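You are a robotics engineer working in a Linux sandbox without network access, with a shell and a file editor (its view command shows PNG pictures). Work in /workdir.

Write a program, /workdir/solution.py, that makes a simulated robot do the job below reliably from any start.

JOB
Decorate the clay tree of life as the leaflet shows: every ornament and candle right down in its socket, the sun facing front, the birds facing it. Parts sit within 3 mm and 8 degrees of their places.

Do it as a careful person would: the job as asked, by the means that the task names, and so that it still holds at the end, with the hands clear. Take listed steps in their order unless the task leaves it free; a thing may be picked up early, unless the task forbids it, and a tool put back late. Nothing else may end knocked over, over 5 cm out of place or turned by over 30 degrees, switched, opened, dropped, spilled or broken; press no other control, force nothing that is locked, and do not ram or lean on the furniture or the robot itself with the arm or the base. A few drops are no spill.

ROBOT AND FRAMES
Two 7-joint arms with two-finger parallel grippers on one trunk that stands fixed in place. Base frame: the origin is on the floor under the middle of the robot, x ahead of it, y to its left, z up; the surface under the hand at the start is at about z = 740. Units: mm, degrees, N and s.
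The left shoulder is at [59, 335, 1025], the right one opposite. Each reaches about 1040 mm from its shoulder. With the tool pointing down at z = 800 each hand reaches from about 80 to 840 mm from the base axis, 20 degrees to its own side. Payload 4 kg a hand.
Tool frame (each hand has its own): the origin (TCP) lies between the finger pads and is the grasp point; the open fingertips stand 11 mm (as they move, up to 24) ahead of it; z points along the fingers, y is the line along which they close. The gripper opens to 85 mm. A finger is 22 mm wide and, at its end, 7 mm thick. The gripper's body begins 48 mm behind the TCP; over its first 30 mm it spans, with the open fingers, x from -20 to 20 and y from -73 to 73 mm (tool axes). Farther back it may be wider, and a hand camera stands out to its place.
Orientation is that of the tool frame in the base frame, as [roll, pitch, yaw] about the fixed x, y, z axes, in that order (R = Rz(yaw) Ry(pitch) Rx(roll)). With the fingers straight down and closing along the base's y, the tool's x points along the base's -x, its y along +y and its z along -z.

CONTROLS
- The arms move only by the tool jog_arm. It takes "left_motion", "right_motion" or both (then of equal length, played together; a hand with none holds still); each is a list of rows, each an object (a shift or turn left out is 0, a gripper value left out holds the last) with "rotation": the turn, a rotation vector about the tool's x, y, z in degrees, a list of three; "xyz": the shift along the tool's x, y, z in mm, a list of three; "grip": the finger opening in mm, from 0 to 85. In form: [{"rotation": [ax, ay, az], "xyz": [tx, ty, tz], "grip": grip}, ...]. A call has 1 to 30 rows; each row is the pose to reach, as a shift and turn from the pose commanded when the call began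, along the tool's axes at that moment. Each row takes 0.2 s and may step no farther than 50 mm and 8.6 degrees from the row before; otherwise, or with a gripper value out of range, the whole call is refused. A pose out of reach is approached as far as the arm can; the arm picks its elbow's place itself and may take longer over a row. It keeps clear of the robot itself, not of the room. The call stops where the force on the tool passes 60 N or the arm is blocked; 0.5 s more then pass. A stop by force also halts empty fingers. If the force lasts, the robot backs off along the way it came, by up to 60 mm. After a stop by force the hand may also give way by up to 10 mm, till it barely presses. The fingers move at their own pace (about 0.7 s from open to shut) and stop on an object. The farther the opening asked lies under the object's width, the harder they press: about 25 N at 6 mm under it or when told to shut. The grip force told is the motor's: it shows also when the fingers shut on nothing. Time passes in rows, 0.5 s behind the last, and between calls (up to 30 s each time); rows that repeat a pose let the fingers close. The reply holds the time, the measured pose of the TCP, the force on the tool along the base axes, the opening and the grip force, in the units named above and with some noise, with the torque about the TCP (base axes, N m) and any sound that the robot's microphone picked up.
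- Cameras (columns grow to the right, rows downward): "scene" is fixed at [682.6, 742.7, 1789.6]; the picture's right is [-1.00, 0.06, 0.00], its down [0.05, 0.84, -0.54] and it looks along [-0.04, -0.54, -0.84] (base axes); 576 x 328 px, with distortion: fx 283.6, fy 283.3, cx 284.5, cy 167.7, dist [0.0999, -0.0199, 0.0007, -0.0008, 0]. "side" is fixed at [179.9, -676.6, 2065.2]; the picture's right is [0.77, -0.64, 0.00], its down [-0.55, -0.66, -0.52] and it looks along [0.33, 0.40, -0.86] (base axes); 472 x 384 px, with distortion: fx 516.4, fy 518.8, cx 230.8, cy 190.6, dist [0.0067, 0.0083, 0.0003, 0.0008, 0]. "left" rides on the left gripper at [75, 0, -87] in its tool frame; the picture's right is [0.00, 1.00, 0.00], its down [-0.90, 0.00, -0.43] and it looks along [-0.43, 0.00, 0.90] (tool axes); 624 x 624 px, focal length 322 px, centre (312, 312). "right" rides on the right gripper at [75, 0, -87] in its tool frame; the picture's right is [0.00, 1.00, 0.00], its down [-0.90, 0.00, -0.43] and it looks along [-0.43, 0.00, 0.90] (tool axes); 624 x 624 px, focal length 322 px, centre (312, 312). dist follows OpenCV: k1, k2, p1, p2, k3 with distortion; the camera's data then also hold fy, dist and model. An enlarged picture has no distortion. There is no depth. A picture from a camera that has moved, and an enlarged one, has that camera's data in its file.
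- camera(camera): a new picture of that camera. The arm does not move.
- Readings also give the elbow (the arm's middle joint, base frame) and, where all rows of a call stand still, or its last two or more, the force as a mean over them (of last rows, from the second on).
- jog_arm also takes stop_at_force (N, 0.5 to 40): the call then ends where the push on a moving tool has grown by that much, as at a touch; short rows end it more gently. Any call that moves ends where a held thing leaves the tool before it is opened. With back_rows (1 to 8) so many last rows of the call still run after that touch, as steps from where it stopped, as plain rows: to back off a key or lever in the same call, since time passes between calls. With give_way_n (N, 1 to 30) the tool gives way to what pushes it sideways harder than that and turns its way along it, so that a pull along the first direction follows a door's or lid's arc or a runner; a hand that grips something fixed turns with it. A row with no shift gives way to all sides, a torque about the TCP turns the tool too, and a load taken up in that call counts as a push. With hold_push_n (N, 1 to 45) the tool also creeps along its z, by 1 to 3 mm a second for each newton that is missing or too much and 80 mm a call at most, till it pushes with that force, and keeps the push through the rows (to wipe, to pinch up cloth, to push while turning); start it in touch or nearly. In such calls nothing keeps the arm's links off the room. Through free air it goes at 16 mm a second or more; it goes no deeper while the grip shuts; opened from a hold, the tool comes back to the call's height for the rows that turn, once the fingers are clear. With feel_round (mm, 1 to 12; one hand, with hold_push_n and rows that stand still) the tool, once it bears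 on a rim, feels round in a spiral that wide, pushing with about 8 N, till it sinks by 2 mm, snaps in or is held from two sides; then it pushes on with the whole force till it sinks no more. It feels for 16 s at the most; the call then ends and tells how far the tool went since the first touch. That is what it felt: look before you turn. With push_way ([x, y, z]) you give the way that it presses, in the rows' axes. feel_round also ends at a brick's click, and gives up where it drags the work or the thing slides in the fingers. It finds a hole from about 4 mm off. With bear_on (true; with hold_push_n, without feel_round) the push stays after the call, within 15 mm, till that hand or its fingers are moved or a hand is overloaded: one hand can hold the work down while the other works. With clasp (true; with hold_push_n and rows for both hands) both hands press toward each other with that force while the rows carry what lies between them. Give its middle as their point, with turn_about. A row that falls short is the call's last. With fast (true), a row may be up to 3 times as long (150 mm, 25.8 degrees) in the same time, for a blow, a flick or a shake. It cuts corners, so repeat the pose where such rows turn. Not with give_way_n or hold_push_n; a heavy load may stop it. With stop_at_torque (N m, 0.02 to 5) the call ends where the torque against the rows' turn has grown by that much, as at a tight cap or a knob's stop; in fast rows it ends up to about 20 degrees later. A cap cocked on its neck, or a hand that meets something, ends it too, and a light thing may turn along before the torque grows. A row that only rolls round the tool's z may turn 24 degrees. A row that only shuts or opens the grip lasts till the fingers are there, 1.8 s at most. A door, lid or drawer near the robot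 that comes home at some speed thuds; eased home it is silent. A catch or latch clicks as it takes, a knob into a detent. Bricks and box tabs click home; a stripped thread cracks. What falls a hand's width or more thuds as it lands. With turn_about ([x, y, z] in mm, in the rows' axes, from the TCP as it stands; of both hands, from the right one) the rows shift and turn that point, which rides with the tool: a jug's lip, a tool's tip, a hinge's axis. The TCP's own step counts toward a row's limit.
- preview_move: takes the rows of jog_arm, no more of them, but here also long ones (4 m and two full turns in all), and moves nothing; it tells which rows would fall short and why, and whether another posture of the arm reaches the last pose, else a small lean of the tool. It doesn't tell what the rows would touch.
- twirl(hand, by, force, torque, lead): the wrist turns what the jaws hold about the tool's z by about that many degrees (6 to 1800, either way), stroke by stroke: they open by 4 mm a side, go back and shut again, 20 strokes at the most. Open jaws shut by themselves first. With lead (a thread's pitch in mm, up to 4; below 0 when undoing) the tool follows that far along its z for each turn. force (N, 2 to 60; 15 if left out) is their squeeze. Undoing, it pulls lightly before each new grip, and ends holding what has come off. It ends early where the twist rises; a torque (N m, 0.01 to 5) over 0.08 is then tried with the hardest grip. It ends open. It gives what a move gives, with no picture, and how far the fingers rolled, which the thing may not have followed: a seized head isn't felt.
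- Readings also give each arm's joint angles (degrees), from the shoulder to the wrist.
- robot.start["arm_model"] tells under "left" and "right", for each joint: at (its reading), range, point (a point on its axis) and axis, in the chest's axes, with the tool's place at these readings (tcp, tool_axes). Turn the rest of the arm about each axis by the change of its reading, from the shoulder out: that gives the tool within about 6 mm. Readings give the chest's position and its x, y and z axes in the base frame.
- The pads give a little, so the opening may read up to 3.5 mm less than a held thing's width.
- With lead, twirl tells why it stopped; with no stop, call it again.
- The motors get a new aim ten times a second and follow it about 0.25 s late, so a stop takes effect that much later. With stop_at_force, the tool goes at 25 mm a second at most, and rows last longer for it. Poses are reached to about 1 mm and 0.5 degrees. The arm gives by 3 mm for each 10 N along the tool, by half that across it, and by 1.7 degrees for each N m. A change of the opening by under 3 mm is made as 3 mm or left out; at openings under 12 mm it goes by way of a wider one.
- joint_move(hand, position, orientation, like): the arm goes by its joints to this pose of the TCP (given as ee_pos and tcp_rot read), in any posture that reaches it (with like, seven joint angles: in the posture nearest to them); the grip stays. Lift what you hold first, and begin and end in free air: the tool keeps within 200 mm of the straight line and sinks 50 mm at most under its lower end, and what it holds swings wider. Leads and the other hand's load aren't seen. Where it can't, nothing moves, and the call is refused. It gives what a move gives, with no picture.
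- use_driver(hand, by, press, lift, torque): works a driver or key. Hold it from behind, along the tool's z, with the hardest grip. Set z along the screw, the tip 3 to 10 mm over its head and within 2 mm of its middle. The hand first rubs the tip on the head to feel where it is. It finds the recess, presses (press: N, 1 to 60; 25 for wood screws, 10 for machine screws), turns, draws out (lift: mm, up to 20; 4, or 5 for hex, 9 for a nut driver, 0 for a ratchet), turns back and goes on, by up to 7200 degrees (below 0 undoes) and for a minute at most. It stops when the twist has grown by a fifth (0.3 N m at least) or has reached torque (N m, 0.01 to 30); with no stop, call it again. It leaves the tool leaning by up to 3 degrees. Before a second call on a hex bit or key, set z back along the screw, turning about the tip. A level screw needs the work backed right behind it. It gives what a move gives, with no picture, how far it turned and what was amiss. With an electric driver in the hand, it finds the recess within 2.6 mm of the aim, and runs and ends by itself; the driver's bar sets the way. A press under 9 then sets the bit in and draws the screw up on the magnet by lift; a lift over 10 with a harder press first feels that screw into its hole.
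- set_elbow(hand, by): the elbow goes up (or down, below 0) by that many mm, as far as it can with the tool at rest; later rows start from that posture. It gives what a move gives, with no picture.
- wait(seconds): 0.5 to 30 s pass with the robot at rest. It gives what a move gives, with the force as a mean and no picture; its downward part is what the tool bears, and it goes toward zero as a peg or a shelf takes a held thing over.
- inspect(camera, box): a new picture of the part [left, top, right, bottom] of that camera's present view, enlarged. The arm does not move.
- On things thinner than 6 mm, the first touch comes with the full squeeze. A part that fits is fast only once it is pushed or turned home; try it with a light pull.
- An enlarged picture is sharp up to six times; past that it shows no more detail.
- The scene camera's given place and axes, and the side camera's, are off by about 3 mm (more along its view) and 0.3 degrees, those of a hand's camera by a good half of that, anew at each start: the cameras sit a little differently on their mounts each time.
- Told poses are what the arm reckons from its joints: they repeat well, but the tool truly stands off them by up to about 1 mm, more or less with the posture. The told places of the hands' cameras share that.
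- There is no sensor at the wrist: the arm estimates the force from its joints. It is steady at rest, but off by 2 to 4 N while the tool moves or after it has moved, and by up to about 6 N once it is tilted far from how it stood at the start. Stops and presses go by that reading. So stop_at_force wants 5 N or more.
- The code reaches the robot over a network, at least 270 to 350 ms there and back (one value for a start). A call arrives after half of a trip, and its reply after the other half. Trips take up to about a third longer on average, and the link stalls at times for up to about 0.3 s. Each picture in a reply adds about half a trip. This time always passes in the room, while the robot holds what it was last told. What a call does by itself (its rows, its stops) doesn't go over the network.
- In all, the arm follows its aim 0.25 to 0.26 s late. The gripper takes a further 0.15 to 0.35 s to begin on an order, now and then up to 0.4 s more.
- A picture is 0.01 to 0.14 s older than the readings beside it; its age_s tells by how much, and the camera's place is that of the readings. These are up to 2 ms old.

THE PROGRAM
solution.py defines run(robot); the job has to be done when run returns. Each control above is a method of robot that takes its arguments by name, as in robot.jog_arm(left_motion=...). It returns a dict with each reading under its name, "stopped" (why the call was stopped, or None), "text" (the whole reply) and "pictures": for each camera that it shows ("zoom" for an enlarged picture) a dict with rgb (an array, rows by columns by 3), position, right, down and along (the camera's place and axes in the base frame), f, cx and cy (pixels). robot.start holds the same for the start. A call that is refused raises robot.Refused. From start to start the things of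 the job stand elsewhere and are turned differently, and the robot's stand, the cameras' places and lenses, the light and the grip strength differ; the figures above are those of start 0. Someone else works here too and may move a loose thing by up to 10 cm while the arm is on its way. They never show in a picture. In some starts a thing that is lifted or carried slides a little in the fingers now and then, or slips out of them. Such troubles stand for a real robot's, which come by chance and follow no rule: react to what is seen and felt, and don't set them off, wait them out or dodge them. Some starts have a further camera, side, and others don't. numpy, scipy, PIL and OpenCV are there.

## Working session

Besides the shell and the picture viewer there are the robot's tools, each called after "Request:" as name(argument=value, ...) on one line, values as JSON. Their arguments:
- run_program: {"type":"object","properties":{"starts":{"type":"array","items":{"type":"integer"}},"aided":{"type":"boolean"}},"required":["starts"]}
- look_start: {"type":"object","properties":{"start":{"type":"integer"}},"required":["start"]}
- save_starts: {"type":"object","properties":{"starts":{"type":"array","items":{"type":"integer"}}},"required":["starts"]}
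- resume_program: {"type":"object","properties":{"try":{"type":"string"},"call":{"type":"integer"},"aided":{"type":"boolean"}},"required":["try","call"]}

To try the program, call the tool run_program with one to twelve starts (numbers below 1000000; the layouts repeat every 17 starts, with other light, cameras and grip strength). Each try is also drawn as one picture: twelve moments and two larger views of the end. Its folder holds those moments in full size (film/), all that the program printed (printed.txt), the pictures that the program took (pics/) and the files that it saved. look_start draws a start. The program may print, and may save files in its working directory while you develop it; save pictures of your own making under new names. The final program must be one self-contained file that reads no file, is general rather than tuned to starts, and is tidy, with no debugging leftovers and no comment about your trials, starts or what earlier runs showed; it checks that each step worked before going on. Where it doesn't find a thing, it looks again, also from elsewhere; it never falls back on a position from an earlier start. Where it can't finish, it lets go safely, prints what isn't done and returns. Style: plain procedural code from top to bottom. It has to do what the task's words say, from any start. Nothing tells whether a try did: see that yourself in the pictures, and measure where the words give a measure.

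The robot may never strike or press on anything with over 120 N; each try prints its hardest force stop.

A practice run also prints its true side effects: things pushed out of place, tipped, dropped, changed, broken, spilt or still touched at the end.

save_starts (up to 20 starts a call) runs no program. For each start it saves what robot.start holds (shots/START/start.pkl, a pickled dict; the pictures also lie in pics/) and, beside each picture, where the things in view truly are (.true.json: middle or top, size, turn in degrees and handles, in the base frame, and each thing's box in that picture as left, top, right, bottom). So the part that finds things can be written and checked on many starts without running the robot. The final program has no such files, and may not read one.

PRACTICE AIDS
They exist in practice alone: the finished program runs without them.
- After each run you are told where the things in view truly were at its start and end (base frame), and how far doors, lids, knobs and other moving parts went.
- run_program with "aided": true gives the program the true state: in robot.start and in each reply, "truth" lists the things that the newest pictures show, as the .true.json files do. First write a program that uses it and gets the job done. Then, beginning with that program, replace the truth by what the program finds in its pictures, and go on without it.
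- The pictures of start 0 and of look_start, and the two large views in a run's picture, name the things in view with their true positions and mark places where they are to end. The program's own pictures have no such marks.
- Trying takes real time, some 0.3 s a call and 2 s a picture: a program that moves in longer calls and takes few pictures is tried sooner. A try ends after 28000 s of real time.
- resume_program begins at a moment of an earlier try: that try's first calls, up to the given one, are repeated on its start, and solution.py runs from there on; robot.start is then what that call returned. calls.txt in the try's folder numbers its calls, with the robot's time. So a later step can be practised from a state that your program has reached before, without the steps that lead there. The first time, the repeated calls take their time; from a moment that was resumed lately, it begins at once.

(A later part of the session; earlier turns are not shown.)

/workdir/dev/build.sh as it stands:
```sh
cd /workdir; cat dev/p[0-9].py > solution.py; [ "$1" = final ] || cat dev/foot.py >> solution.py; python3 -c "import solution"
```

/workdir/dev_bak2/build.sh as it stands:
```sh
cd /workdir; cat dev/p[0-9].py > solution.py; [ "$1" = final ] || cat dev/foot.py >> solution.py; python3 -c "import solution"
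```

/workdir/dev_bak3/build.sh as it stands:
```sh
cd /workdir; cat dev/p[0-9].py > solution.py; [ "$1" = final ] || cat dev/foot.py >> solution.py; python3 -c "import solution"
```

```bash
cd /workdir && cat dev/p3.py
```

```text
# ---------------------------------------------------------------- room for the hand
# A hand's station is the x, y and z of its TCP, the heading of its fingers (which counts
# whole turns), their tilt from the vertical toward that heading, and their roll.

SIDES = {"left": 1, "right": -1}
FINGERS_DOWN = np.diag([-1.0, 1.0, -1.0, 1.0])
WRIST, UPPER_ARM, FOREARM = 309.0, 420.5, 314.5
STRETCH = 727.0
ALOFT = 1100.0
HAND_BOXES = [((-20, -42, -95), (20, 42, -50), 3.0), ((-20, -20, -160), (20, 20, -110), 21.0),
              ((-18, -18, -330), (18, 18, -180), 35.0), ((35, -16, -125), (103, 16, -80), 4.0),
              ((35, -48, -190), (86, 48, -130), 4.0), ((-56, -22, -128), (-30, 22, -80), 4.0)]


def pose_of(station):
    return shift(*station[:3]) @ turn("z", station[3]) @ turn("y", -station[4]) @ turn("x", station[5]) @ FINGERS_DOWN


def station_of(pose, near):
    level = pose @ FINGERS_DOWN
    tilt, roll = np.degrees([np.arcsin(np.clip(level[2, 0], -1, 1)), np.arctan2(level[2, 1], level[2, 2])])
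    return np.array([*pose[:3, 3], near + wrap(yaw_of(level) - near), tilt, roll])


def wrist_of(world, hand, pose):
    """The way from the shoulder to the wrist, and its bearing."""
    way = pose[:3, 3] - WRIST * pose[:3, 2] - world["shoulder"][hand]
    return way, np.degrees(np.arctan2(way[1], way[0]))


def raised(station, by):
    return station + (0, 0, by, 0, 0, 0)


def backed(station, by):
    return np.r_[station[:3] - by * pose_of(station)[:3, 2], station[3:]]


def spare_reach(world, hand, station):
    """How far the arm is from the nearest of its limits; 3 mm count as a degree."""
    pose = pose_of(station)
    way, bearing = wrist_of(world, hand, pose)
    length = np.linalg.norm(way)
    slope = np.arcsin(way[2] / length) - np.arccos(np.clip((FOREARM ** 2 + length ** 2 - UPPER_ARM ** 2) / (2 * FOREARM * length), -1, 1))
    forearm = np.r_[np.cos(slope) * way[:2] / np.linalg.norm(way[:2]), np.sin(slope)]
    bend = np.degrees(np.arccos(np.clip(forearm @ pose[:3, 2], -1, 1)))
    twist = SIDES[hand] * (station[3] - bearing)
    return min(STRETCH - length, np.linalg.norm(way[:2]) - 270, 3 * min(114 - bend, bend - 18), 1.2 * min(twist + 20, 375 - twist))


def within_reach(world, hand, station):
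    """The station, drawn toward the shoulder as far as the arm's length requires."""
    way, _ = wrist_of(world, hand, pose_of(station))
    over = np.linalg.norm(way[:2]) - np.sqrt(max(STRETCH ** 2 - way[2] ** 2, 0))
    return station - np.r_[max(over, 0) * way[:2] / np.linalg.norm(way[:2]), 0, 0, 0, 0]


def cloud(shape, radius=1.0):
    """Points that fill a shape, each with a radius."""
    points = np.vstack([(t * piece[:, None] + (1 - t) * piece[::3]).reshape(-1, 3)
                        for _, piece in shape for t in (1, 0.75, 0.5, 0.25)])
    points = points[np.argsort(-np.linalg.norm(points - points.mean(0), axis=1))]
    points = points[np.unique(np.floor(points / 5), axis=0, return_index=True)[1]]
    return np.c_[points, np.full(len(points), radius)]


def grid(xs, ys, zs, radius):
    return np.array([(x, y, z, radius) for x in xs for y in ys for z in zs], float)


def tree_cloud():
    foot = grid(np.arange(-108, 109, 9), np.arange(-81, 82, 9), [0], 8)
    out = np.hypot(foot[:, 0] / 104, foot[:, 1] / 74)
    foot[:, 2] = 16 - 13 * out
    return np.vstack([foot[out < 1], grid([0], [45], np.arange(15, 150, 8), 19)]
                     + [np.c_[branch(mouth), np.full(16, 9.5)] for _, mouth, _ in SOCKETS]
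                     + [cloud(socket_shape(kind, mouth)[:1]) for kind, mouth, _ in SOCKETS])


def leaflet_cloud():
    sheet = grid([0], np.linspace(-0.5, 0.5, 36) * LEAFLET_SIZE[0], np.linspace(0, 1, 26) * LEAFLET_SIZE[1], 7)
    return np.c_[carry(LEAFLET_LEAN, sheet[:, :3]), sheet[:, 3]]


CLOUDS = {kind: cloud(shape) for kind, shape in SHAPES.items()}
CLOUDS.update(tree=tree_cloud(), leaflet=leaflet_cloud(),
              rack=grid(*[np.linspace(3 - RACK_SIDE / 2, RACK_SIDE / 2 - 3, 25)] * 2, [RACK_HEIGHT - 4], 3))


def obstacles(world, without=None):
    """Everything on the table as points with a radius, but for this part."""
    things = ([("tree", world["tree"]), ("leaflet", world["leaflet"])] + [("rack", rack) for rack in world["racks"]]
              + [(part["kind"], part["pose"]) for part in world["parts"] if part is not without]
              + [(SOCKETS[i][0], seat(world["tree"], i)) for i in world["filled"]])
    return np.vstack([np.c_[carry(pose, CLOUDS[name][:, :3]), CLOUDS[name][:, 3]] for name, pose in things if pose is not None]
                     + [np.zeros((0, 4))])


def hand_shape(opening, load=None):
    """The hand and what it holds, as the middles, half sizes and roundings of boxes."""
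    boxes = finger_boxes(opening) + HAND_BOXES
    if load:
        girth = np.abs(CLOUDS[load["kind"]][:, :2]).max() + 1
        boxes = boxes + [(point, point, radius) for z, radius in ((3, 4), (10, 4), (18, 8), (38, girth), (56, 9))
                         for point in [carry(load["held"], (0, 0, z))]]
    low, high, rounding = (np.array(column, float) for column in zip(*boxes))
    return (low + high) / 2, (high - low) / 2, rounding


def clearance(things, shape, station):
    """The least gap between the hand, whose two sides are alike, and the table or a thing on it."""
    middles, halves, rounding = shape
    pose = pose_of(station)
    up = pose[2, :3]
    gap = pose[2, 3] + (middles @ (up[0], -abs(up[1]), up[2]) - halves @ np.abs(up) - rounding).min() - TABLE + 2
    local = (things[:, :3] - pose[:3, 3]) @ pose[:3, :3]
    local[:, 1] = np.abs(local[:, 1])
    near = (np.abs(local[:, 0] - 25) < 115) & (local[:, 1] < 100) & (local[:, 2] < 100)
    if near.any():
        outside = np.maximum(np.abs(local[near, None] - middles) - halves, 0)
        gap = min(gap, (np.sqrt(np.einsum("ijk,ijk->ij", outside, outside)) - rounding - things[near, 3:]).min())
    return min(gap, 30.0)


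def between(start, goal, step=30.0, swing=7.0):
    """Evenly spaced stations after the start, up to the goal."""
    change = goal - start
    count = int(np.ceil(max(np.linalg.norm(change[:3]) / step, np.abs(change[3:]).sum() / swing, 1)))
    return [start + change * (i + 1) / count for i in range(count)]


def routes(world, hand, start, goal, shape, things):
    """Ways through free air from the start to the goal, the lowest first."""
    ends = [(end, clearance(things, shape, end), spare_reach(world, hand, end)) for end in (start, goal)]
    least_reach = min(-8, *(reach - 8 for _, _, reach in ends))

    def free(station, margin):
        wanted = min(margin, *(gap - 2 + margin / 100 * np.linalg.norm(station[:3] - end[:3]) for end, gap, _ in ends))
        return spare_reach(world, hand, station) > least_reach and clearance(things, shape, station) > wanted

    high = max(start[2], goal[2])
    heights = [None] + [h for h in high + np.array([0, 30, 60, 100, 150, 210, 280]) if h < max(1150, high + 1)]
    for margin, height in ((margin, height) for margin in (14, 5) for height in heights):
        for steep, inward in ((0, 0), (0, 110), (1, 0), (1, 110), (1, 220)) if height else ((0, 0),):
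            corners = [start, goal]
            if height:
                first, last = (np.r_[end[:2], height, end[3], end[4] * (1 - steep), 0] for end in (start, goal))
                corners = [start, first, (first + last) / 2 - (inward, 0, 0, 0, 0, 0), last, goal]
            path = [s for a, b in zip(corners, corners[1:]) for s in between(a, b, 15, 3.5)]
            path = [within_reach(world, hand, s) for s in path[:-1]] + [goal]
            if all(free(station, margin) for station in path[::-4] + path):
                yield path


def paced(start, path, step, swing=7.5):
    """The path as rows that start and end gently."""
    path = np.array([start] + path)
    changes = np.diff(path, axis=0)
    lengths = np.maximum(np.linalg.norm(changes[:, :3], axis=1) / step, np.abs(changes[:, 3:]).sum(1) / swing)
    marks = np.r_[0, np.cumsum(lengths + 1e-9)]
    count = int(np.ceil(marks[-1])) + 3
    speeds = np.minimum(np.minimum(np.arange(1, count + 1), np.arange(count, 0, -1)), 4)
    times = np.cumsum(speeds) / speeds.sum() * marks[-1]
    return list(np.array([np.interp(times, marks, column) for column in path.T]).T)


# ---------------------------------------------------------------- choosing a grip

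# For each part, the ways that the fingers can take it: the height on the part, their
# headings in its frame, its width there, and what speaks against it.
ALL_ROUND = range(0, 360, 20)
FLOWER_GRIPS = [(38.0, range(30, 360, 60), 35.5, 0), (38.0, range(15, 360, 30), 37.0, 3)]
GRIPS = {"yellow flower": FLOWER_GRIPS, "pink flower": FLOWER_GRIPS, "blue flower": FLOWER_GRIPS,
         "apple": [(35.4, ALL_ROUND, 28.5, 0)],
         "leaf": [(40.0, (0, 180), 7.0, 0), (40.0, (90, 270), 24.0, 12)],
         "sun": [(43.0, (0, 180), 12.0, 0), (43.0, (90, 270), 44.0, 12)],
         "bird": [(34.0, (0, 180), 20.5, 0), (34.0, (90, 270), 38.0, 20)],
         "candle": [(50.0, ALL_ROUND, 14.0, 0)]}
# The tilt against the peg and its cost: tilted forward, the hand's camera sees peg and hole.
TILTS = ((22, 0), (32, 0.5), (13, 2.5), (45, 3), (58, 6), (3, 8), (70, 10))
# A part that is only laid down elsewhere can be held at any tilt, and a round one askew.
ANY_TILTS = [(sign * tilt, 2) for tilt in (10, 30, 50, 70, 85, 100) for sign in (1, -1)]
SKEWS = {"apple": (0, -20, 20, -40, 40), "yellow flower": (0, -20, 20), "pink flower": (0, -20, 20), "blue flower": (0, -20, 20)}
# How far the fingertips reach past the point where they hold, and its cost.
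BITES = ((10, 0), (4.5, 9))
FINGER_ROOM = 14.0
LOOK_BACK = 70.0
HOVER = 6.0
DETOUR = 16.0


def upside_down(pose):
    return lean_of(pose) > 140


def grips(kind, start, goal):
    """Every grip for moving such a part; one that stands on its head is taken by its peg."""
    holds, tilts, bites, skews = GRIPS[kind], TILTS, BITES, (0,)
    if upside_down(start):
        holds, tilts, bites = [(5.0, range(0, 360, 30), 6.0, 0)], [(tilt, 0) for tilt in (-145, -130, 130, 145)], BITES[1:]
    elif lean_of(goal) > 12:
        tilts, skews = ANY_TILTS, SKEWS.get(kind, skews)
        holds = holds + [(height, ALL_ROUND, 14.0, 0) for height in (12.0, 31.0) if kind == "candle"]
    return [{"grip": shift(z=height) @ turn("z", heading) @ turn("y", -tilt) @ turn("z", skew) @ FINGERS_DOWN
             @ shift(z=bite - fingertip(width)),
             "pivot": (0, 0, height), "width": width, "cost": against + tilt_cost + bite_cost + abs(skew) / 2}
            for height, headings, width, against in holds for heading in headings
            for tilt, tilt_cost in tilts for bite, bite_cost in bites for skew in skews]


def rate_station(world, hand, station, width, things):
    """The cost of taking or leaving a part here; infinite where the hand has no room or reach.

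    A plan keeps more to spare than a hand that already holds the part.
    """
    spare = 0 if world["load"] else 2
    if np.abs(station[4:]).max() > 74 - spare:
        return np.inf
    visits = [station, raised(station, 30), backed(station, 25), within_reach(world, hand, backed(station, LOOK_BACK))]
    reach = min(spare_reach(world, hand, visit) for visit in visits[:3])
    if reach < 3 * spare - 6:
        return np.inf
    shape, gap = hand_shape(width + FINGER_ROOM), 30.0
    for visit in visits:
        gap = min(gap, clearance(things, shape, visit))
        if gap < 0.5 + spare:
            return np.inf
    return 0.6 * max(12 - gap, 0) + 0.12 * max(30 - reach, 0) + 0.2 * abs(station[5]) + 0.5 * max(abs(station[5]) - 26, 0)


def stations_for(world, hand, pose, width, things, rated):
    """The usable stations for this pose of the tool, each after its cost; rated keeps the answers."""
    key = (hand, width, np.round(pose * 50).astype(int).tobytes())
    if key not in rated:
        bearing = wrist_of(world, hand, pose)[1]
        both = {round(station[3]): station for twist in (150, 205) for station in [station_of(pose, bearing + SIDES[hand] * twist)]}
        rated[key] = [(cost, station) for station in both.values()
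                      for cost in [rate_station(world, hand, station, width, things)] if cost < np.inf]
    return rated[key]


def setbacks(world, station):
    """What speaks against a station from which the hand has already tried in vain."""
    return sum(6 for failed in world["failed"] if np.abs(failed - station).max() < 9)


def picks(world, part, start, goal):
    """The grips that a hand can bring to a part at this start, each with its hand, station and cost."""
    things = obstacles(world, part)
    return [dict(hold, part=part, hand=hand, pick=pick, cost=hold["cost"] + cost + setbacks(world, pick))
            for hold in grips(part["kind"], start, goal) for hand in SIDES
            for cost, pick in stations_for(world, hand, start @ hold["grip"], hold["width"], things, {})]


def ways(world, part, start, goals):
    """The ways to take a part from the start and set it at one of the goals, the best first."""
    things, rated = obstacles(world, part), {}
    found = [dict(way, goal=goal, cost=way["cost"] + cost + 0.012 * abs(place[3] - way["pick"][3]))
             for way in (picks(world, part, start, goals[0]["pose"]) if goals else ()) for goal in goals
             for cost, place in stations_for(world, way["hand"], goal["pose"] @ way["grip"], way["width"], things, rated)]
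    return sorted(found, key=lambda way: way["cost"])


def socket_goals(world, index):
    """The poses in this socket that come to the same for its part."""
    return [{"pose": seat(world["tree"], index) @ turn("z", yaw), "socket": index}
            for yaw in range(0, 360, LOOKS[SOCKETS[index][0]][2] or 20)]


def rack_goals(world, part):
    """Poses for the part in the racks' nearest free holes."""
    kind, things = part["kind"], obstacles(world, part)
    holes = [place for place, wide in sorted(world["holes"], key=lambda hole: np.linalg.norm(hole[0] - head_of(part)))
             if wide == (kind == "candle") and np.linalg.norm(things[:, :3] - (place + (0, 0, 24)), axis=1).min() > 20]
    return [{"pose": upright(*place[:2], yaw, place[2] - sink(kind)), "hole": shift(*place)}
            for place in holes[:10] for yaw in range(0, 360, 30)]


def table_goals(world, part):
    """Poses for the part on the open table near it: lying, or tilted as it is now."""
    kind, things, near = part["kind"], obstacles(world, part), head_of(part)[:2]
    spots = [np.array([x, y]) for x in range(420, 800, 40) for y in range(-600, 601, 40) if on_table(world["table"], (x, y)) > 70]
    spots.sort(key=lambda spot: np.linalg.norm(spot - near) / 8 - min(np.linalg.norm(things[:, :2] - spot, axis=1).min(), 110))
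    if world["load"] or 50 < lean_of(part["pose"]) < 110:
        poses = [lowered(kind, part["pose"], TABLE)]
    elif upside_down(part["pose"]):
        poses = [resting(kind, 86, roll, TABLE) for roll in range(0, 360, 30)]
    else:
        poses = [resting(kind, lean, roll, TABLE) for lean, roll in LOOKS[kind][3] if lean < 120]
    return [{"pose": upright(*spot, yaw, 0) @ pose} for spot in spots[:9:3] for pose in poses for yaw in range(0, 360, 30)]


def plan(world, index):
    """The best way to bring a part to this socket or, failing that, to a rest from which there is one."""
    kind = SOCKETS[index][0]
    parts = [part for part in world["parts"] if part["kind"] == kind]
    empty = [i for i, socket in enumerate(SOCKETS) if socket[0] == kind and i not in world["filled"]]
    if not parts:
        return None
    apart = [[np.sum((head_of(part) - seat(world["tree"], i)[:3, 3]) ** 2) for i in empty] for part in parts]
    nearest = [parts[k] for k, i in zip(*optimize.linear_sum_assignment(apart)) if empty[i] == index]
    goals = socket_goals(world, index)
    options = [dict(way, cost=way["cost"] + 8 * all(part is not other for other in nearest))
               for part in parts for way in ways(world, part, part["pose"], goals)[:1]]
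    for rests, penalty in ((rack_goals, DETOUR), (table_goals, 1.5 * DETOUR)):
        for part in nearest or parts if all(way["cost"] > penalty + 4 for way in options) else ():
            first_legs = {}
            for way in ways(world, part, part["pose"], rests(world, part)):
                same = (*way["goal"]["pose"][:3, 2:].round().ravel(), round(wrap(yaw_of(way["goal"]["pose"]), LOOKS[kind][2] or 1)))
                first_legs.setdefault(same, way)
            for way in list(first_legs.values())[:40]:
                onward = [second["cost"] for second in ways(world, part, way["goal"]["pose"], goals)[:1]]
                options.append(dict(way, cost=penalty + way["cost"] + min(onward + [60])))
    return min(options, key=lambda way: way["cost"], default=None)


def strokes_along(world, part, angle):
    """The strokes with which the fingers can push a part this way, each as cost, hand, first and last station."""
    things, everything, along, found = obstacles(world, part), obstacles(world), turn("z", angle)[:3, 0], []
    heights = carry(part["pose"], corners(part["kind"]))[:, 2]
    levels = heights.min() + np.ptp(heights) * np.array([0.45, 0.75])
    leans = [(0, np.eye(4))] + [(abs(slant), turn(axis, slant)) for axis in "xy" for slant in (-62, -45, -25, 25, 45, 62)]
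    for hand, heading, (slant, lean), level in product(SIDES, range(0, 360, 15), leans, levels):
        tip = upright(*(head_of(part) - 46 * along)[:2], heading, level) @ lean @ FINGERS_DOWN
        for cost, first in stations_for(world, hand, tip @ shift(z=-fingertip(FINGER_ROOM)), 0, everything, {}):
            middle, last = (first + np.r_[k * along, 0, 0, 0] for k in (28, 56))
            cost += sum(rate_station(world, hand, station, 0, things) for station in (middle, last)) / 2
            found += [(cost + slant / 3 + 3 * setbacks(world, first), hand, first, last)] if cost < np.inf else []
    return sorted(found, key=lambda stroke: stroke[0])


def strokes(world, part):
    """The best stroke in each direction; those that soonest bring a hemmed-in part within grip come first."""
    things, head, found = obstacles(world, part), head_of(part), []
    low = things[things[:, 2] - things[:, 3] < head[2] + 15]
    for angle in range(0, 360, 30):
        along = turn("z", angle)[:3, 0]
        room = [np.linalg.norm(low[:, :2] - (head + k * along)[:2], axis=1).min() for k in (0, 20, 45)]
        if on_table(world["table"], head + 50 * along) < 50 or min(room[1:]) < min(room[0] - 4, 20):
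            continue
        for cost, *stroke in strokes_along(world, part, angle)[:1]:
            far = next((k for k in (35, 70, 105) if picks(world, part, shift(*k * along) @ part["pose"], part["pose"])), 140)
            found.append((cost + 1.5 * far - np.minimum(room[1:], 60).sum(), *stroke))
    return sorted(found, key=lambda stroke: stroke[0])
```

```bash
cd /workdir && cat dev/p4.py; cat dev/foot.py; cat dev/lg.sh
```

```text
# ---------------------------------------------------------------- moving and looking

def note_reply(world, reply):
    world["now"] = reply
    for hand in SIDES:
        world["tool"][hand] = shift(*reply[hand + "_ee_pos"])
        world["tool"][hand][:3, :3] = Rotation.from_euler("xyz", reply[hand + "_tcp_rot"], degrees=True).as_matrix()


def where(world, hand):
    """The hand's present station; its wrist joints tell the heading's whole turns."""
    joints, tool = world["now"][hand + "_joint angles"], world["tool"][hand]
    return station_of(tool, wrist_of(world, hand, tool)[1] + SIDES[hand] * (180 - joints[4] - joints[6]))


def opening_of(world, hand):
    return world["now"][hand + "_grip_width"]


def rows_for(world, hand, stations):
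    """The stations as rows; a turn of more than half a circle keeps its sense."""
    rows, last = [], np.zeros(3)
    for station in stations:
        move = inverse(world["tool"][hand]) @ pose_of(station)
        short = Rotation.from_matrix(move[:3, :3]).as_rotvec(degrees=True)
        last = min(short, short * (1 - 360 / max(np.linalg.norm(short), 1e-9)), key=lambda spin: np.linalg.norm(spin - last))
        rows.append({"xyz": move[:3, 3].tolist(), "rotation": last.tolist()})
    return rows


def in_reach(world, hand, stations):
    """Asks the robot whether the hand can go through these stations."""
    stations = stations[::-int(np.ceil(len(stations) / 28))][::-1]
    try:
        return "fall short" not in world["robot"].preview_move(**{hand + "_motion": rows_for(world, hand, stations)})["text"]
    except world["robot"].Refused:
        return False


def drive(world, hand, stations, grip=None, **options):
    """Goes through the stations, one a row; tells whether the hand got there."""
    for first in range(0, len(stations), 22):
        batch = stations[first:first + 22]
        rows = rows_for(world, hand, batch)
        if grip is not None:
            rows[0]["grip"] = float(grip)
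        try:
            note_reply(world, world["robot"].jog_arm(**{hand + "_motion": rows}, **options))
        except world["robot"].Refused:
            return False
        if world["now"]["stopped"] or np.linalg.norm(world["tool"][hand][:3, 3] - batch[-1][:3]) > 5:
            return False
    return True


def straight(world, hand, goal, step=14.0, **options):
    start = where(world, hand)
    return drive(world, hand, paced(start, [goal], step), **options)


def set_fingers(world, hand, opening):
    note_reply(world, world["robot"].jog_arm(**{hand + "_motion": [{"grip": float(np.clip(opening, 0, 85))}]}))


def load_of(world, hand):
    """What this hand holds, or None; a part that has left the fingers is forgotten."""
    load = world["load"]
    if load and abs(opening_of(world, load["hand"]) - load["width"]) > 4.5:
        world["load"] = load = None
    return load if load and load["hand"] == hand else None


def glide(world, hand, goal, opening):
    """Takes the hand to a station by a way that is clear of everything; tells whether it got there."""
    start, load = where(world, hand), load_of(world, hand)
    shape = hand_shape(max(opening or 0, opening_of(world, hand)), load)
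    for _, path in zip(range(8), routes(world, hand, start, goal, shape, obstacles(world))):
        # The robot can't preview nearly a full turn in one piece, so a long one is made in two legs.
        leg = path if abs(goal[3] - start[3]) < 240 else [station for station in path if abs(station[3] - start[3]) < 180]
        if in_reach(world, hand, leg):
            return (drive(world, hand, paced(start, leg, 30 if load else 42), opening)
                    and (leg is path or glide(world, hand, goal, opening)))
    return False


def rearrange(world, hand, goal):
    """Lifts the hand out by its freest way and takes the arm by its joints into its usual posture, over the goal."""
    def aloft(station):
        return within_reach(world, hand, raised(station, max(ALOFT - station[2], 0)))

    start, above = where(world, hand), aloft(goal)
    things, shape = obstacles(world), hand_shape(opening_of(world, hand), load_of(world, hand))
    exits = [between(start, out, 10) + between(out, aloft(out), 10)
             for by in (0, 50, 100, 160) for out in [within_reach(world, hand, backed(start, by))]]
    path = max(exits, key=lambda path: sum(min(clearance(things, shape, station) - 8, 0) for station in path))
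    drive(world, hand, paced(start, path, 20), stop_at_force=10)
    if world["tool"][hand][2, 3] < ALOFT - 40:
        return
    pose, side = pose_of(above), SIDES[hand]
    bearing = wrist_of(world, hand, pose)[1]
    try:
        note_reply(world, world["robot"].joint_move(
            hand=hand, position=pose[:3, 3].tolist(),
            orientation=Rotation.from_matrix(pose[:3, :3]).as_euler("xyz", degrees=True).tolist(),
            like=[-side * bearing, 15, -15, 85, 0, 70, 180 - side * (above[3] - bearing)]))
    except world["robot"].Refused:
        return


def travel(world, hand, goal, opening=None):
    """Takes the hand to a station, in another posture if the arm is stuck or its wrist has flipped over."""
    load = load_of(world, hand)
    there = glide(world, hand, goal, opening)
    if load and not load_of(world, hand):
        return False
    if there and (load or world["now"][hand + "_joint angles"][5] > 0):
        return True
    rearrange(world, hand, goal)
    return glide(world, hand, goal, opening)


def outlook(world, hand, x, y, z, heading=0, tilt=10):
    """A station to look from; the heading is taken against the arm's bearing."""
    bearing = np.degrees(np.arctan2(*((x, y) - world["shoulder"][hand][:2])[::-1]))
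    return within_reach(world, hand, np.array([x, y, z, bearing + SIDES[hand] * (12 + heading), tilt, 0.0]))


def park(world, hand):
    goal = outlook(world, hand, 410, SIDES[hand] * 470, 1070)
    return np.abs(where(world, hand) - goal).max() < 5 or travel(world, hand, goal)


def approach(world, hand, station, opening):
    """Brings this hand to a station, with the other one out of its way."""
    return (park(world, next(other for other in SIDES if other != hand))
            and travel(world, hand, within_reach(world, hand, station), opening))


def picture(world, hand, point=None, half=None):
    """A picture from the hand: wide, or enlarged to half mm on each side of a point."""
    lens, tool = world["lens"][hand], world["tool"][hand]
    size = 2 * lens["centre"].min()
    middle, reach = lens["centre"] - (0, 0.135 * size), 0.365 * size
    if point is not None:
        view = dict(lens, pose=tool @ lens["mount"])
        reach = np.clip(lens["f"] * half / max(depth(view, point), 50), size / 12, size / 2)
        middle = np.clip(project(view, point), reach, size - reach)
    corner = np.maximum(middle - reach, 0).astype(int)
    shot = world["robot"].inspect(camera=hand, box=np.r_[corner, corner + int(2 * reach)].tolist())["pictures"]["zoom"]
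    world["tool"][hand] = told(shot) @ inverse(lens["mount"])
    return make_picture(shot, hand, world["tool"][hand], opening_of(world, hand), lens["offset"], lens["grey"])


def calibrate(world, hand, pics):
    """Learns from the first pictures how the camera sits and how it sees the table's grey."""
    lens = world["lens"][hand]
    lens["grey"], lens["offset"] = table_grey(pics), camera_offset(pics)
    for pic in pics:
        pic.update(pose=shift(*(pic["tool"][:3, :3] @ lens["offset"])) @ pic["pose"], grey=lens["grey"], maps={})


def tour(world, outlooks):
    """Wide pictures from each hand in turn: from where it parks, and from these places on its side."""
    pics = []
    for hand in sorted(SIDES, key=lambda hand: world["tool"][hand][2, 3]):
        park(world, hand)
    for hand, side in SIDES.items():
        set_fingers(world, hand, 85)
        own = [picture(world, hand)]
        for x, y, *rest in outlooks:
            if travel(world, hand, outlook(world, hand, x, side * y, *rest)):
                own.append(picture(world, hand))
        park(world, hand)
        if not world["lens"][hand]["grey"].any():
            calibrate(world, hand, own)
        pics += own
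    return pics


def check_seat(pics, tree, index, slack=1.0):
    """The part in this socket as the pictures show it, and whether it sits as it should."""
    kind, goal = SOCKETS[index][0], seat(tree, index)
    pics = [pic for pic in pics if in_view(pic, carry(goal, LOOKS[kind][1]))]
    pics = sorted(pics, key=lambda pic: depth(pic, goal[:3, 3]))[:4]
    best = None
    for up in (0, 5, 10, 16):
        pose, support = fit(pics, showing(kind, True), shift(z=up) @ goal, (0.5, 0.5, 4, 1.5, 1.5, 12), (4, 3, 2, 1.2), pivot=(0, 0, 12))
        score = (support + max([match(pic, kind, pose, True, 1, {})[0] for pic in pics] + [0])) / 2
        if best is None or score > best["score"] + 0.05:
            best = {"kind": kind, "pose": pose, "sunk": True, "score": score}
        if best["score"] > 0.7:
            break
    if best["score"] < 0.45:
        return None, False
    off = inverse(goal) @ best["pose"]
    return best, max(off[2, 3] / 2.5, lean_of(off) / 6.5, abs(wrap(yaw_of(off), LOOKS[kind][2] or 1)) / 5) < slack


def look_at_socket(world, index):
    """Checks a socket from close by, if possible from the front; gives what check_seat gives, or None."""
    tree, things = world["tree"], obstacles(world)
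    head = seat(tree, index) @ shift(z=30)
    views = [(cost + abs(swing) / 10, hand, station) for hand, swing, tilt in product(SIDES, range(-180, 180, 30), (10, 25))
             for pose in [upright(*head[:2, 3], yaw_of(tree) + 90 + swing, head[2, 3]) @ turn("y", -tilt) @ FINGERS_DOWN]
             for cost, station in stations_for(world, hand, pose @ shift(z=-LOOK_BACK), 40, things, {})]
    for _, hand, station in sorted(views, key=lambda view: view[0])[:2]:
        if approach(world, hand, station, 54):
            pic, filled = picture(world, hand, head[:3, 3], 80), world["filled"] | {index}
            near, _ = fit([blinded(pic, worn(tree, filled))], tree_shape(filled), tree, (2, 2, 1.5, 0.15, 0.15, 0.5),
                          (4, 2.5, 1.5, 1), pivot=SOCKETS[index][1])
            return check_seat([pic], near, index)
    return None


def survey(world):
    """Looks over the whole table and finds everything anew; where a thing is missing, also from elsewhere."""
    pics = []
    for outlooks in (((640, 400, 1050), (640, 130, 1050), (420, 140, 1070)),
                     ((560, 620, 1050, 20), (740, 300, 1040, 0, 25), (600, 250, 1050, 250), (600, 40, 1060, 150, 0))):
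        pics += tour(world, outlooks)
        tree, support = find_tree(pics, world["filled"])
        if support < 0.5:
            continue
        leaflet, score = find_leaflet(pics)
        world.update(tree=tree, table=find_table(pics), racks=find_racks(pics), leaflet=leaflet if score > 0.3 else None)
        # The wide pictures only tell where something seems to have changed; a close look decides.
        seats = [check_seat(pics, tree, i, 1.8) for i in range(len(SOCKETS))]
        for i, (part, good) in enumerate(seats):
            if not good if i in world["filled"] else part:
                seats[i] = look_at_socket(world, i) or (part, i in world["filled"])
        world["filled"] = {i for i, (_, good) in enumerate(seats) if good}
        wanted = [kind for i, (kind, _, _) in enumerate(SOCKETS) if i not in world["filled"]]
        parts = [part for part, good in seats if part and not good] + find_parts(world, pics, sorted(set(wanted)))
        world["parts"] = [part for i, part in enumerate(parts)
                          if sum(other["kind"] == part["kind"] for other in parts[:i]) < wanted.count(part["kind"])]
        world["holes"] = find_holes(pics, world["racks"], world["parts"])
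        if len(world["parts"]) == len(wanted):
            break


# ---------------------------------------------------------------- taking and setting a part

def look_at_part(pics, part):
    """Brings the part's pose up to date from close pictures; tells whether it is still where it was."""
    kind, sunk, head = part["kind"], part["sunk"], head_of(part)
    turns = (0, -15, 15, -30, 30) if len(pics) == 1 and lean_of(part["pose"]) > 12 else (0,)
    starts = [shift(*head) @ turn("z", angle) @ shift(*-head) @ part["pose"] for angle in turns]
    starts += [match(pics[-1], kind, pose, sunk, 10, {})[1] for pose in starts]
    seen = max((settle(pics, kind, pose, sunk, True) for pose in starts), key=lambda seen: seen["score"])
    if seen["score"] < 0.55 and seen["support"] < 0.6:
        return False
    part.update(seen)
    return True


def let_go(world, hand, width):
    """Opens the fingers and draws them back."""
    set_fingers(world, hand, width + FINGER_ROOM)
    world["load"] = None
    here = where(world, hand)
    return drive(world, hand, paced(here, [backed(here, 25), within_reach(world, hand, backed(here, LOOK_BACK))], 14))


def pick_of(way):
    """The station at which the way's grip lies on its part as that was last seen."""
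    return station_of(way["part"]["pose"] @ way["grip"], way["pick"][3])


def take(world, way, first):
    """Picks a part up from where the first close picture was taken; tells whether the hand holds it."""
    hand, part, width = way["hand"], way["part"], way["width"]
    # A second picture, with the fingers round the part, tells its distance well enough to close on it.
    if (straight(world, hand, backed(pick_of(way), 45)) and straight(world, hand, pick_of(way), 5, stop_at_force=8)
            and look_at_part([first, picture(world, hand, head_of(part), 42)], part)):
        straight(world, hand, pick_of(way), 2, stop_at_force=8)
        set_fingers(world, hand, width - 9)
        if -4.5 < opening_of(world, hand) - width < 3.5:
            held = inverse(world["tool"][hand]) @ part["pose"]
            held[1, 3] -= carry(held, way["pivot"])[1]
            world["load"] = {"hand": hand, "kind": part["kind"], "held": held, "pivot": way["pivot"], "width": opening_of(world, hand)}
            world["parts"] = [other for other in world["parts"] if other is not part]
            return straight(world, hand, raised(where(world, hand), 26), 6) and load_of(world, hand) is not None
    let_go(world, hand, width)
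    return False


def nudge(world, part):
    """Pushes a part that leaves no room for the fingers a little way into the open."""
    for _, hand, first, last in strokes(world, part)[:1]:
        world["failed"].append(first)
        if approach(world, hand, backed(first, LOOK_BACK), FINGER_ROOM):
            if straight(world, hand, backed(first, 25)) and straight(world, hand, first, 5, stop_at_force=8):
                straight(world, hand, last, 4, stop_at_force=6)
                straight(world, hand, first, 8)
            let_go(world, hand, 0)


def other_pieces(world):
    """The pieces of all parts that are not in a hand."""
    loose = [piece for part in world["parts"] for piece in placed(SHAPES[part["kind"]], part["pose"])]
< truncated lines 301-321 >
...)
    if support > 0.45:
        load["held"] = best
    return support > 0.45


def in_hand(world):
    """The held part, where it is now."""
    load = world["load"]
    return {"kind": load["kind"], "pose": world["tool"][load["hand"]] @ load["held"]}


def look_at_holder(world, pics, holder, goal):
    """The pose of the goal's tree or hole as these pictures show it; None if it is not where it was."""
    load, pieces = world["load"], other_pieces(world)
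    pics = [blinded(pic, pieces + placed(SHAPES[load["kind"]], pic["tool"] @ load["held"])) for pic in pics]
    if "socket" in goal:
        shape, mouth = tree_shape(world["filled"]), SOCKETS[goal["socket"]][1]
    else:
        shape, mouth = hole_shape(load["kind"] == "candle"), (0, 0, 0)
    holder, support = fit(pics, shape, holder, (2, 2, 1.2, 0.15, 0.15, 0.5), (4, 2.5, 1.5, 1), pivot=mouth)
    return holder if support > 0.45 else None


def lower_into_hole(world, hand, kind):
    """Feels the peg down into the hole that it hovers over, till it is home or meets something."""
    start = where(world, hand)
    close = raised(start, 2 - HOVER)
    if drive(world, hand, between(start, close, 2.0) + between(close, raised(start, -HOVER - 6), 0.7), stop_at_force=6):
        here = where(world, hand)
        drive(world, hand, between(here, raised(here, start[2] - HOVER - sink(kind) + 1 - here[2]), 1.5), stop_at_force=6)


def set_in_hole(world, goal, place):
    """Carries the held part to a socket or a rack's hole and sets it in; gives the holder's pose, or None."""
    load = world["load"]
    hand, kind = load["hand"], load["kind"]
    holder = world["tree"] if "socket" in goal else goal["hole"]
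    in_holder, aim = inverse(holder) @ goal["pose"], np.zeros(3)
    errors = np.linspace(-7, 7, 71)
    doubt = (errors / 2) ** 2

    def over(height):
        return station_of(shift(*aim) @ shift(z=sink(kind) + height) @ holder @ in_holder @ inverse(load["held"]), place[3])

    def has_room():
        seated = station_of(goal["pose"] @ inverse(load["held"]), place[3])
        return clearance(obstacles(world), hand_shape(load["width"] + FINGER_ROOM), seated) > -0.5

    def view(height):
        return picture(world, hand, carry(in_hand(world)["pose"], (0, 0, height)), 48)

    if not travel(world, hand, within_reach(world, hand, over(45))):
        return None
    wide, touch = picture(world, hand), None
    holder = look_at_holder(world, [wide], holder, goal) if look_in_hand(world, wide) else None
    if holder is None or not has_room():
        return None
    for _ in range(5):
        if not straight(world, hand, over(HOVER + 6), 10):
            break
        pic = view(8)
        holder = look_at_holder(world, [wide, pic], holder, goal) if look_in_hand(world, pic) else None
        if holder is None:
            break
        if touch is not None:
            # After a miss, the height at which the peg met the rim tells its true distance from the camera.
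            sight = in_hand(world)["pose"][:3, 3] - pic["pose"][:3, 3]
            sight /= np.linalg.norm(sight)
            height = (touch @ load["held"] - holder @ in_holder)[2, 3] - sink(kind) + errors * sight[2]
            aside = np.linalg.norm(aim[:2] + errors[:, None] * sight[:2], axis=1)
            doubt += ((height + np.maximum(CHAMFER - aside, 0)) / 0.8) ** 2 + 9 * (aside < 0.8)
            aim = -errors[doubt.argmin()] * sight
        if not has_room() or not straight(world, hand, over(HOVER), 4):
            break
        lower_into_hole(world, hand, kind)
        if not load_of(world, hand):
            break
        look_in_hand(world, view(30), True)
        touch = world["tool"][hand].copy()
        off = inverse(holder @ in_holder) @ touch @ load["held"]
        if off[2, 3] < sink(kind) - 7 and lean_of(off) < 10:
            let_go(world, hand, load["width"])
            return holder
        straight(world, hand, raised(where(world, hand), max(sink(kind) - off[2, 3], 0) + 8), 3)
    straight(world, hand, within_reach(world, hand, raised(where(world, hand), 25)), 8)
    return None


def lay_down(world, place):
    """Lays the held part on the table; tells whether it is there."""
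    load = world["load"]
    if not travel(world, load["hand"], raised(place, 30)) or not straight(world, load["hand"], raised(place, 8), 8):
        return False
    straight(world, load["hand"], raised(place, 0.5), 1.2, stop_at_force=6)
    return let_go(world, load["hand"], load["width"])


def deliver(world, goals):
    """Sets the held part at the one of these goals that suits its grip best; tells whether it is there."""
    load = world["load"]
    hand, things, rated = load["hand"], obstacles(world), {}
    heading = where(world, hand)[3]
    options = [(cost + 0.012 * abs(place[3] - heading), place, goal) for goal in goals
               for cost, place in stations_for(world, hand, goal["pose"] @ inverse(load["held"]), load["width"], things, rated)]
    if not options:
        return False
    _, place, goal = min(options, key=lambda option: option[0])
    if "socket" in goal:
        tree = set_in_hole(world, goal, place)
        if tree is None or not check_seat([picture(world, hand, carry(goal["pose"], (0, 0, 25)), 60)], tree, goal["socket"])[1]:
            return False
        world["filled"].add(goal["socket"])
        return True
    rests = set_in_hole(world, goal, place) is not None if "hole" in goal else lay_down(world, place)
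    if rests:
        world["parts"].append({"kind": load["kind"], "pose": goal["pose"], "sunk": "hole" in goal, "score": 1.0})
    return rests


def holding(world):
    return any(load_of(world, hand) for hand in SIDES)


def put_away(world):
    """Frees the hand: the part goes into a rack or onto the table. Tells whether the hand is free."""
    for rests in (rack_goals, rack_goals, table_goals, table_goals):
        if holding(world):
            deliver(world, rests(world, in_hand(world)))
    return not holding(world)


def fill(world, index):
    """Brings a part to this socket, if need be by way of a rack, or else one step nearer; tells whether it sits there."""
    for _ in range(4):
        way = plan(world, index)
        if way is None:
            for part in [part for part in world["parts"] if part["kind"] == SOCKETS[index][0] and not part["sunk"]][:1]:
                nudge(world, part)
            return False
        hand, part, direct = way["hand"], way["part"], "socket" in way["goal"]
        if not approach(world, hand, backed(way["pick"], LOOK_BACK), way["width"] + FINGER_ROOM):
            world["failed"].append(way["pick"])
            continue
        pic = picture(world, hand, head_of(part), 55)
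        there = look_at_part([pic], part)
        if np.abs(pick_of(way) - way["pick"]).max() > 12:
            continue
        goals = socket_goals(world, index) if direct else [way["goal"]]
        if not (there and take(world, way, pic) and (deliver(world, goals) or holding(world) and deliver(world, goals))):
            world["failed"].append(way["pick"])
            return False
        if "hole" not in way["goal"]:
            return direct
    return False


def next_socket(world, tries):
    """The next empty socket in the leaflet's order; a row is worked from one end to the other."""
    rows = [number for number, step in enumerate(STEPS) for _ in step]
    empty = [i for i in range(len(SOCKETS)) if i not in world["filled"] and tries[i] < 7]
    return min(empty, key=lambda i: (tries[i] >= 5, rows[i], seat(world["tree"], i)[1, 3] * (-1) ** (rows[i] + 1)), default=None)


def run(robot):
    world = {"robot": robot, "tool": {}, "lens": {}, "shoulder": {}, "tree": None, "table": None, "leaflet": None,
             "racks": [], "holes": [], "parts": [], "filled": set(), "load": None, "failed": []}
    note_reply(world, robot.start)
    for hand in SIDES:
        shot = robot.start["pictures"][hand]
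        world["shoulder"][hand] = np.add(robot.start["chest position"], robot.start["arm_model"][hand]["point"][1])
        world["lens"][hand] = {"mount": inverse(world["tool"][hand]) @ told(shot), "f": shot["f"], "offset": np.zeros(3),
                               "centre": np.array([shot["cx"], shot["cy"]]), "grey": np.zeros(2)}
    survey(world)
    if world["tree"] is None:
        print("Nothing is done: the tree was not found.")
        return
    tries = [0] * len(SOCKETS)
    while (index := next_socket(world, tries)) is not None:
        tries[index] += 1
        done = fill(world, index)
        if not put_away(world):
            break
        if not done or next_socket(world, tries) is None:
            survey(world)
    for hand in SIDES:
        park(world, hand)
    left_out = [kind for i, (kind, _, _) in enumerate(SOCKETS) if i not in world["filled"]]
    print("Not in place: " + ", ".join(left_out) if left_out else "Every ornament and candle is in its socket.")


# ======== dev logging
import time as _t, pickle as _pk, traceback as _tb
_log=open('log.txt','w'); _n=[0]; _W={}
def _L(*a):
    print(*a,file=_log); _log.flush()
def _f(x):
    if isinstance(x,np.ndarray):
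        if x.shape==(4,4): return 'T(%.1f %.1f %.1f y%.1f l%.1f)'%(*x[:3,3],yaw_of(x),lean_of(x))
        return '['+' '.join('%.1f'%v for v in x.ravel()[:8])+']'
    if isinstance(x,(float,np.floating)): return '%.2f'%x
    if isinstance(x,dict):
        if 'robot' in x: return ''
        if 'rgb' in x: return 'pic%d'%x.get('n',-1)
        if 'grip' in x: return 'way(%s %s w%.0f c%.1f pick%s to %s)'%(x['hand'],x['part']['kind'],x['width'],x['cost'],_f(x['pick']),_f(x['goal']))
        if 'held' in x: return '%s held %s'%(x['kind'],_f(x['held']))
        if 'pose' in x and 'kind' not in x: return 'socket%d'%x['socket'] if 'socket' in x else ('rack' if 'hole' in x else 'table')+_f(x['pose'])
        if 'kind' in x: return '%s %s sunk%d sc%.2f'%(x['kind'],_f(x['pose']),x['sunk'],x['score'])
        return '{}'
    if isinstance(x,(list,tuple)): return '('+', '.join(_f(v) for v in x[:4])+(' ..%d'%len(x) if len(x)>4 else '')+')'
    return str(x)
_depth=[0]
def _wrap(name,pre=False):
    if name not in globals(): return
    f=globals()[name]
    def g(*a,**k):
        if pre: _L(' '*_depth[0]+'>',name,*map(_f,a))
        _depth[0]+=1; _pre='from '+_f(a[1]) if name=='look_at_part' else ''
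        try: r=f(*a,**k)
        finally: _depth[0]-=1
        if name=='check_seat' and len(a[0])>1 and (r[0] is None or r[1] and r[0]['score']>.7): return r
        _L(' '*_depth[0]+name,*([] if pre else map(_f,a)),'->',_f(r),*([_f(a[0]['load'])] if name=='look_in_hand' else [_pre] if name=='look_at_part' else [_f(np.array(a[0]['now'][a[1]+'_joint angles']))] if name in('glide','rearrange') else []))
        if name=='survey':
            w=a[0]; _L('  tree',_f(w['tree']),'racks',_f(w['racks']),'leaflet',_f(w['leaflet']),'holes',len(w['holes']),'filled',w['filled'],[ (h,_f(l['offset'])) for h,l in w['lens'].items()])
            for p in w['parts']: _L('   ',_f(p))
            _pk.dump({k:v for k,v in w.items() if k not in('robot','now')},open('world%d.pkl'%_n[0],'wb'))
        return r
    globals()[name]=g
for _x in 'survey fill approach take set_in_hole lay_down nudge rearrange look_at_socket'.split(): _wrap(_x,True)
for _x in 'look_at_part look_in_hand look_at_holder check_seat glide'.split(): _wrap(_x)
_fit=fit
def fit(pics,shape,pose,loose,reaches,*a,**k):
    r=_fit(pics,shape,pose,loose,reaches,*a,**k)
    import sys
    who=sys._getframe(1).f_code.co_name
    if who in('attempt','look_at_holder','look_at_socket'): _L(' '*_depth[0]+'  fit',who,'d',_f(r[0][:3,3]-pose[:3,3]),'rot',_f(Rotation.from_matrix(r[0][:3,:3]@pose[:3,:3].T).as_rotvec(degrees=True)),'sup %.2f'%r[1])
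    return r
_picture=picture
def picture(world,*a):
    p=_picture(world,*a); p['n']=_n[0]; _n[0]+=1
    _pk.dump({k:(v.astype(np.uint8) if k in('rgb','free') else v) for k,v in p.items() if k!='maps'}|{'world':{k:v for k,v in world.items() if k not in('robot','now')},'truth':_W.get('truth')},open('p%03d.pkl'%p['n'],'wb'))
    return p
class _R:
    def __init__(s,r): s.r=r; s.start=r.start; s.Refused=r.Refused; s.c=0
    def __getattr__(s,n):
        def g(**k):
            s.c+=1
            try: r=getattr(s.r,n)(**k)
            except s.Refused as e: _L('   !! refused',n,str(e)[:300]); raise
            if 'truth' in r: _W['truth']=r['truth']
            if n=='preview_move' and 'short' in r['text']: _L('   !! preview',r['text'][:260])
            if n=='jog_arm':
                h='left' if 'left_motion' in k else 'right'; m=k[h+'_motion']
                if r['stopped'] or 'stop_at_force' in k or 'xyz' not in m[0] or 'sound' in r['text'] or 'short' in r['text']:
                    _L(' '*_depth[0]+'  #%d t%.0f jog'%(s.c,r['t']),len(m),_f(np.array(r[h+'_ee_pos'])),'F',_f(np.array(r[h+'_contact_force'])),'w',r[h+'_grip_width'],'gf',r[h+'_grip_force'],r['stopped'] or '',*[l for l in r['text'].split('\n') if 'sound' in l or 'short' in l])
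            return r
        return g
_run=run
def run(robot):
    t=_t.process_time()
    try: _run(_R(robot))
    except Exception: _L(_tb.format_exc()); print(_tb.format_exc()[-600:])
    if _W.get('truth'): _L('truth',len(_W['truth']))
    _L('cpu',round(_t.process_time()-t))
# terse log: only the unusual events
for d in /workdir/runs/$1*; do echo "== $(basename $d)"; grep -E '> take|> survey|!!|False|None|Trace|Error|File|stop|sound|short|cpu|> nudge|> rearr|look_at_socket ->' $d/log.txt | grep -v "glide.*True\|survey -> None\|fill -> False\|set_in_hole -> None\|nudge -> None\|rearrange -> None\|check_seat.*1.80\|take -> False" | sed -E 's/ +/ /g; s/pick\[.*\] to/to/; s/\(pic[^)]*\)//; s/T\([^)]*\) ([0-9]+) ->/\1/; s/F \[[^]]*\]//; s/stopped in row/stop/; s/\((left|right) hand\)//; s/: the force on the tool changed.*//; s/hand would fall short: row [0-9, ]*//; s/\(1 is at the shoulder\)//' | cut -c1-${2:-125} | awk '/> take/{t=$0; if ($0 ~ /rack|table/) {print; t=""}; next} /> survey/{if(s++)printf "[survey]\n"; next} /!! preview/{if(p++>0)next} !/!! preview/{p=0} {if(t!=""&&$0!~/cpu/){print t; t=""} print}'; done
```

```bash
cd /workdir && sed -n 296,326p dev/p4.py; sh dev/build.sh; df -h . | tail -1; ls runs; free -m
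```

```text
def other_pieces(world):
    """The pieces of all parts that are not in a hand."""
    loose = [piece for part in world["parts"] for piece in placed(SHAPES[part["kind"]], part["pose"])]
    return loose + worn(world["tree"], world["filled"])


def look_in_hand(world, pic, sunk=False):
    """Brings the held part's pose up to date, since it may have slid; tells whether the picture shows it."""
    load, tool = world["load"], pic["tool"]
    shape = showing(load["kind"], sunk)
    pic = blinded(pic, [piece for piece in other_pieces(world) if piece[0] in dict(shape)])

    def attempt(start, loose, reaches):
        pose, support = fit([pic], shape, tool @ start, loose, reaches, axes=tool[:3, :3], pivot=load["pivot"])
        return inverse(tool) @ pose, support

    first, support = attempt(load["held"], (1.5, 0.6, 1.2, 1.5, 2, 2), (2.5, 1.5, 1, 0.6))
    readings, middle = [(support, first, support)], carry(load["held"], load["pivot"])
    # One camera tells distances poorly, so a slide is believed only where it fits clearly better.
    for pitch, sag in product((0, -12, 12, -25, 25), (0, 4, 9)) if support < 0.88 else ():
        start = shift(*(middle - sag * tool[2, :3])) @ turn("y", pitch) @ shift(*-middle) @ load["held"]
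        pose, share = attempt(start, (4, 0.8, 4, 2, 10, 2), (4, 3, 2, 1.2, 0.8, 0.6))
        readings.append((share - 0.12 - 0.005 * np.linalg.norm(pose[:3, 3] - first[:3, 3]), pose, share))
    _, best, support = max(readings, key=lambda reading: reading[0])
    if support > 0.45:
        load["held"] = best
    return support > 0.45


/dev/vda        252G   11G   71G  13% /
005_start0
006_start0
008_start1
008_start13
008_start3
008_start5
008_start7
008_start9
013_start0
013_start3
013_start5
013_start7
014_start1
014_start13
014_start2
014_start4
014_start5
014_start6
014_start8
014_start9
015_start5
016_start13
016_start4
016_start5
016_start6
016_start9
017_start10
017_start11
017_start12
017_start14
017_start15
017_start16
018_start17
019_start17
019_start18
019_start19
019_start20
019_start21
019_start22
               total        used        free      shared  buff/cache   available
Mem:            3984         408        3465          13         345        3576
Swap:              0           0           0
```

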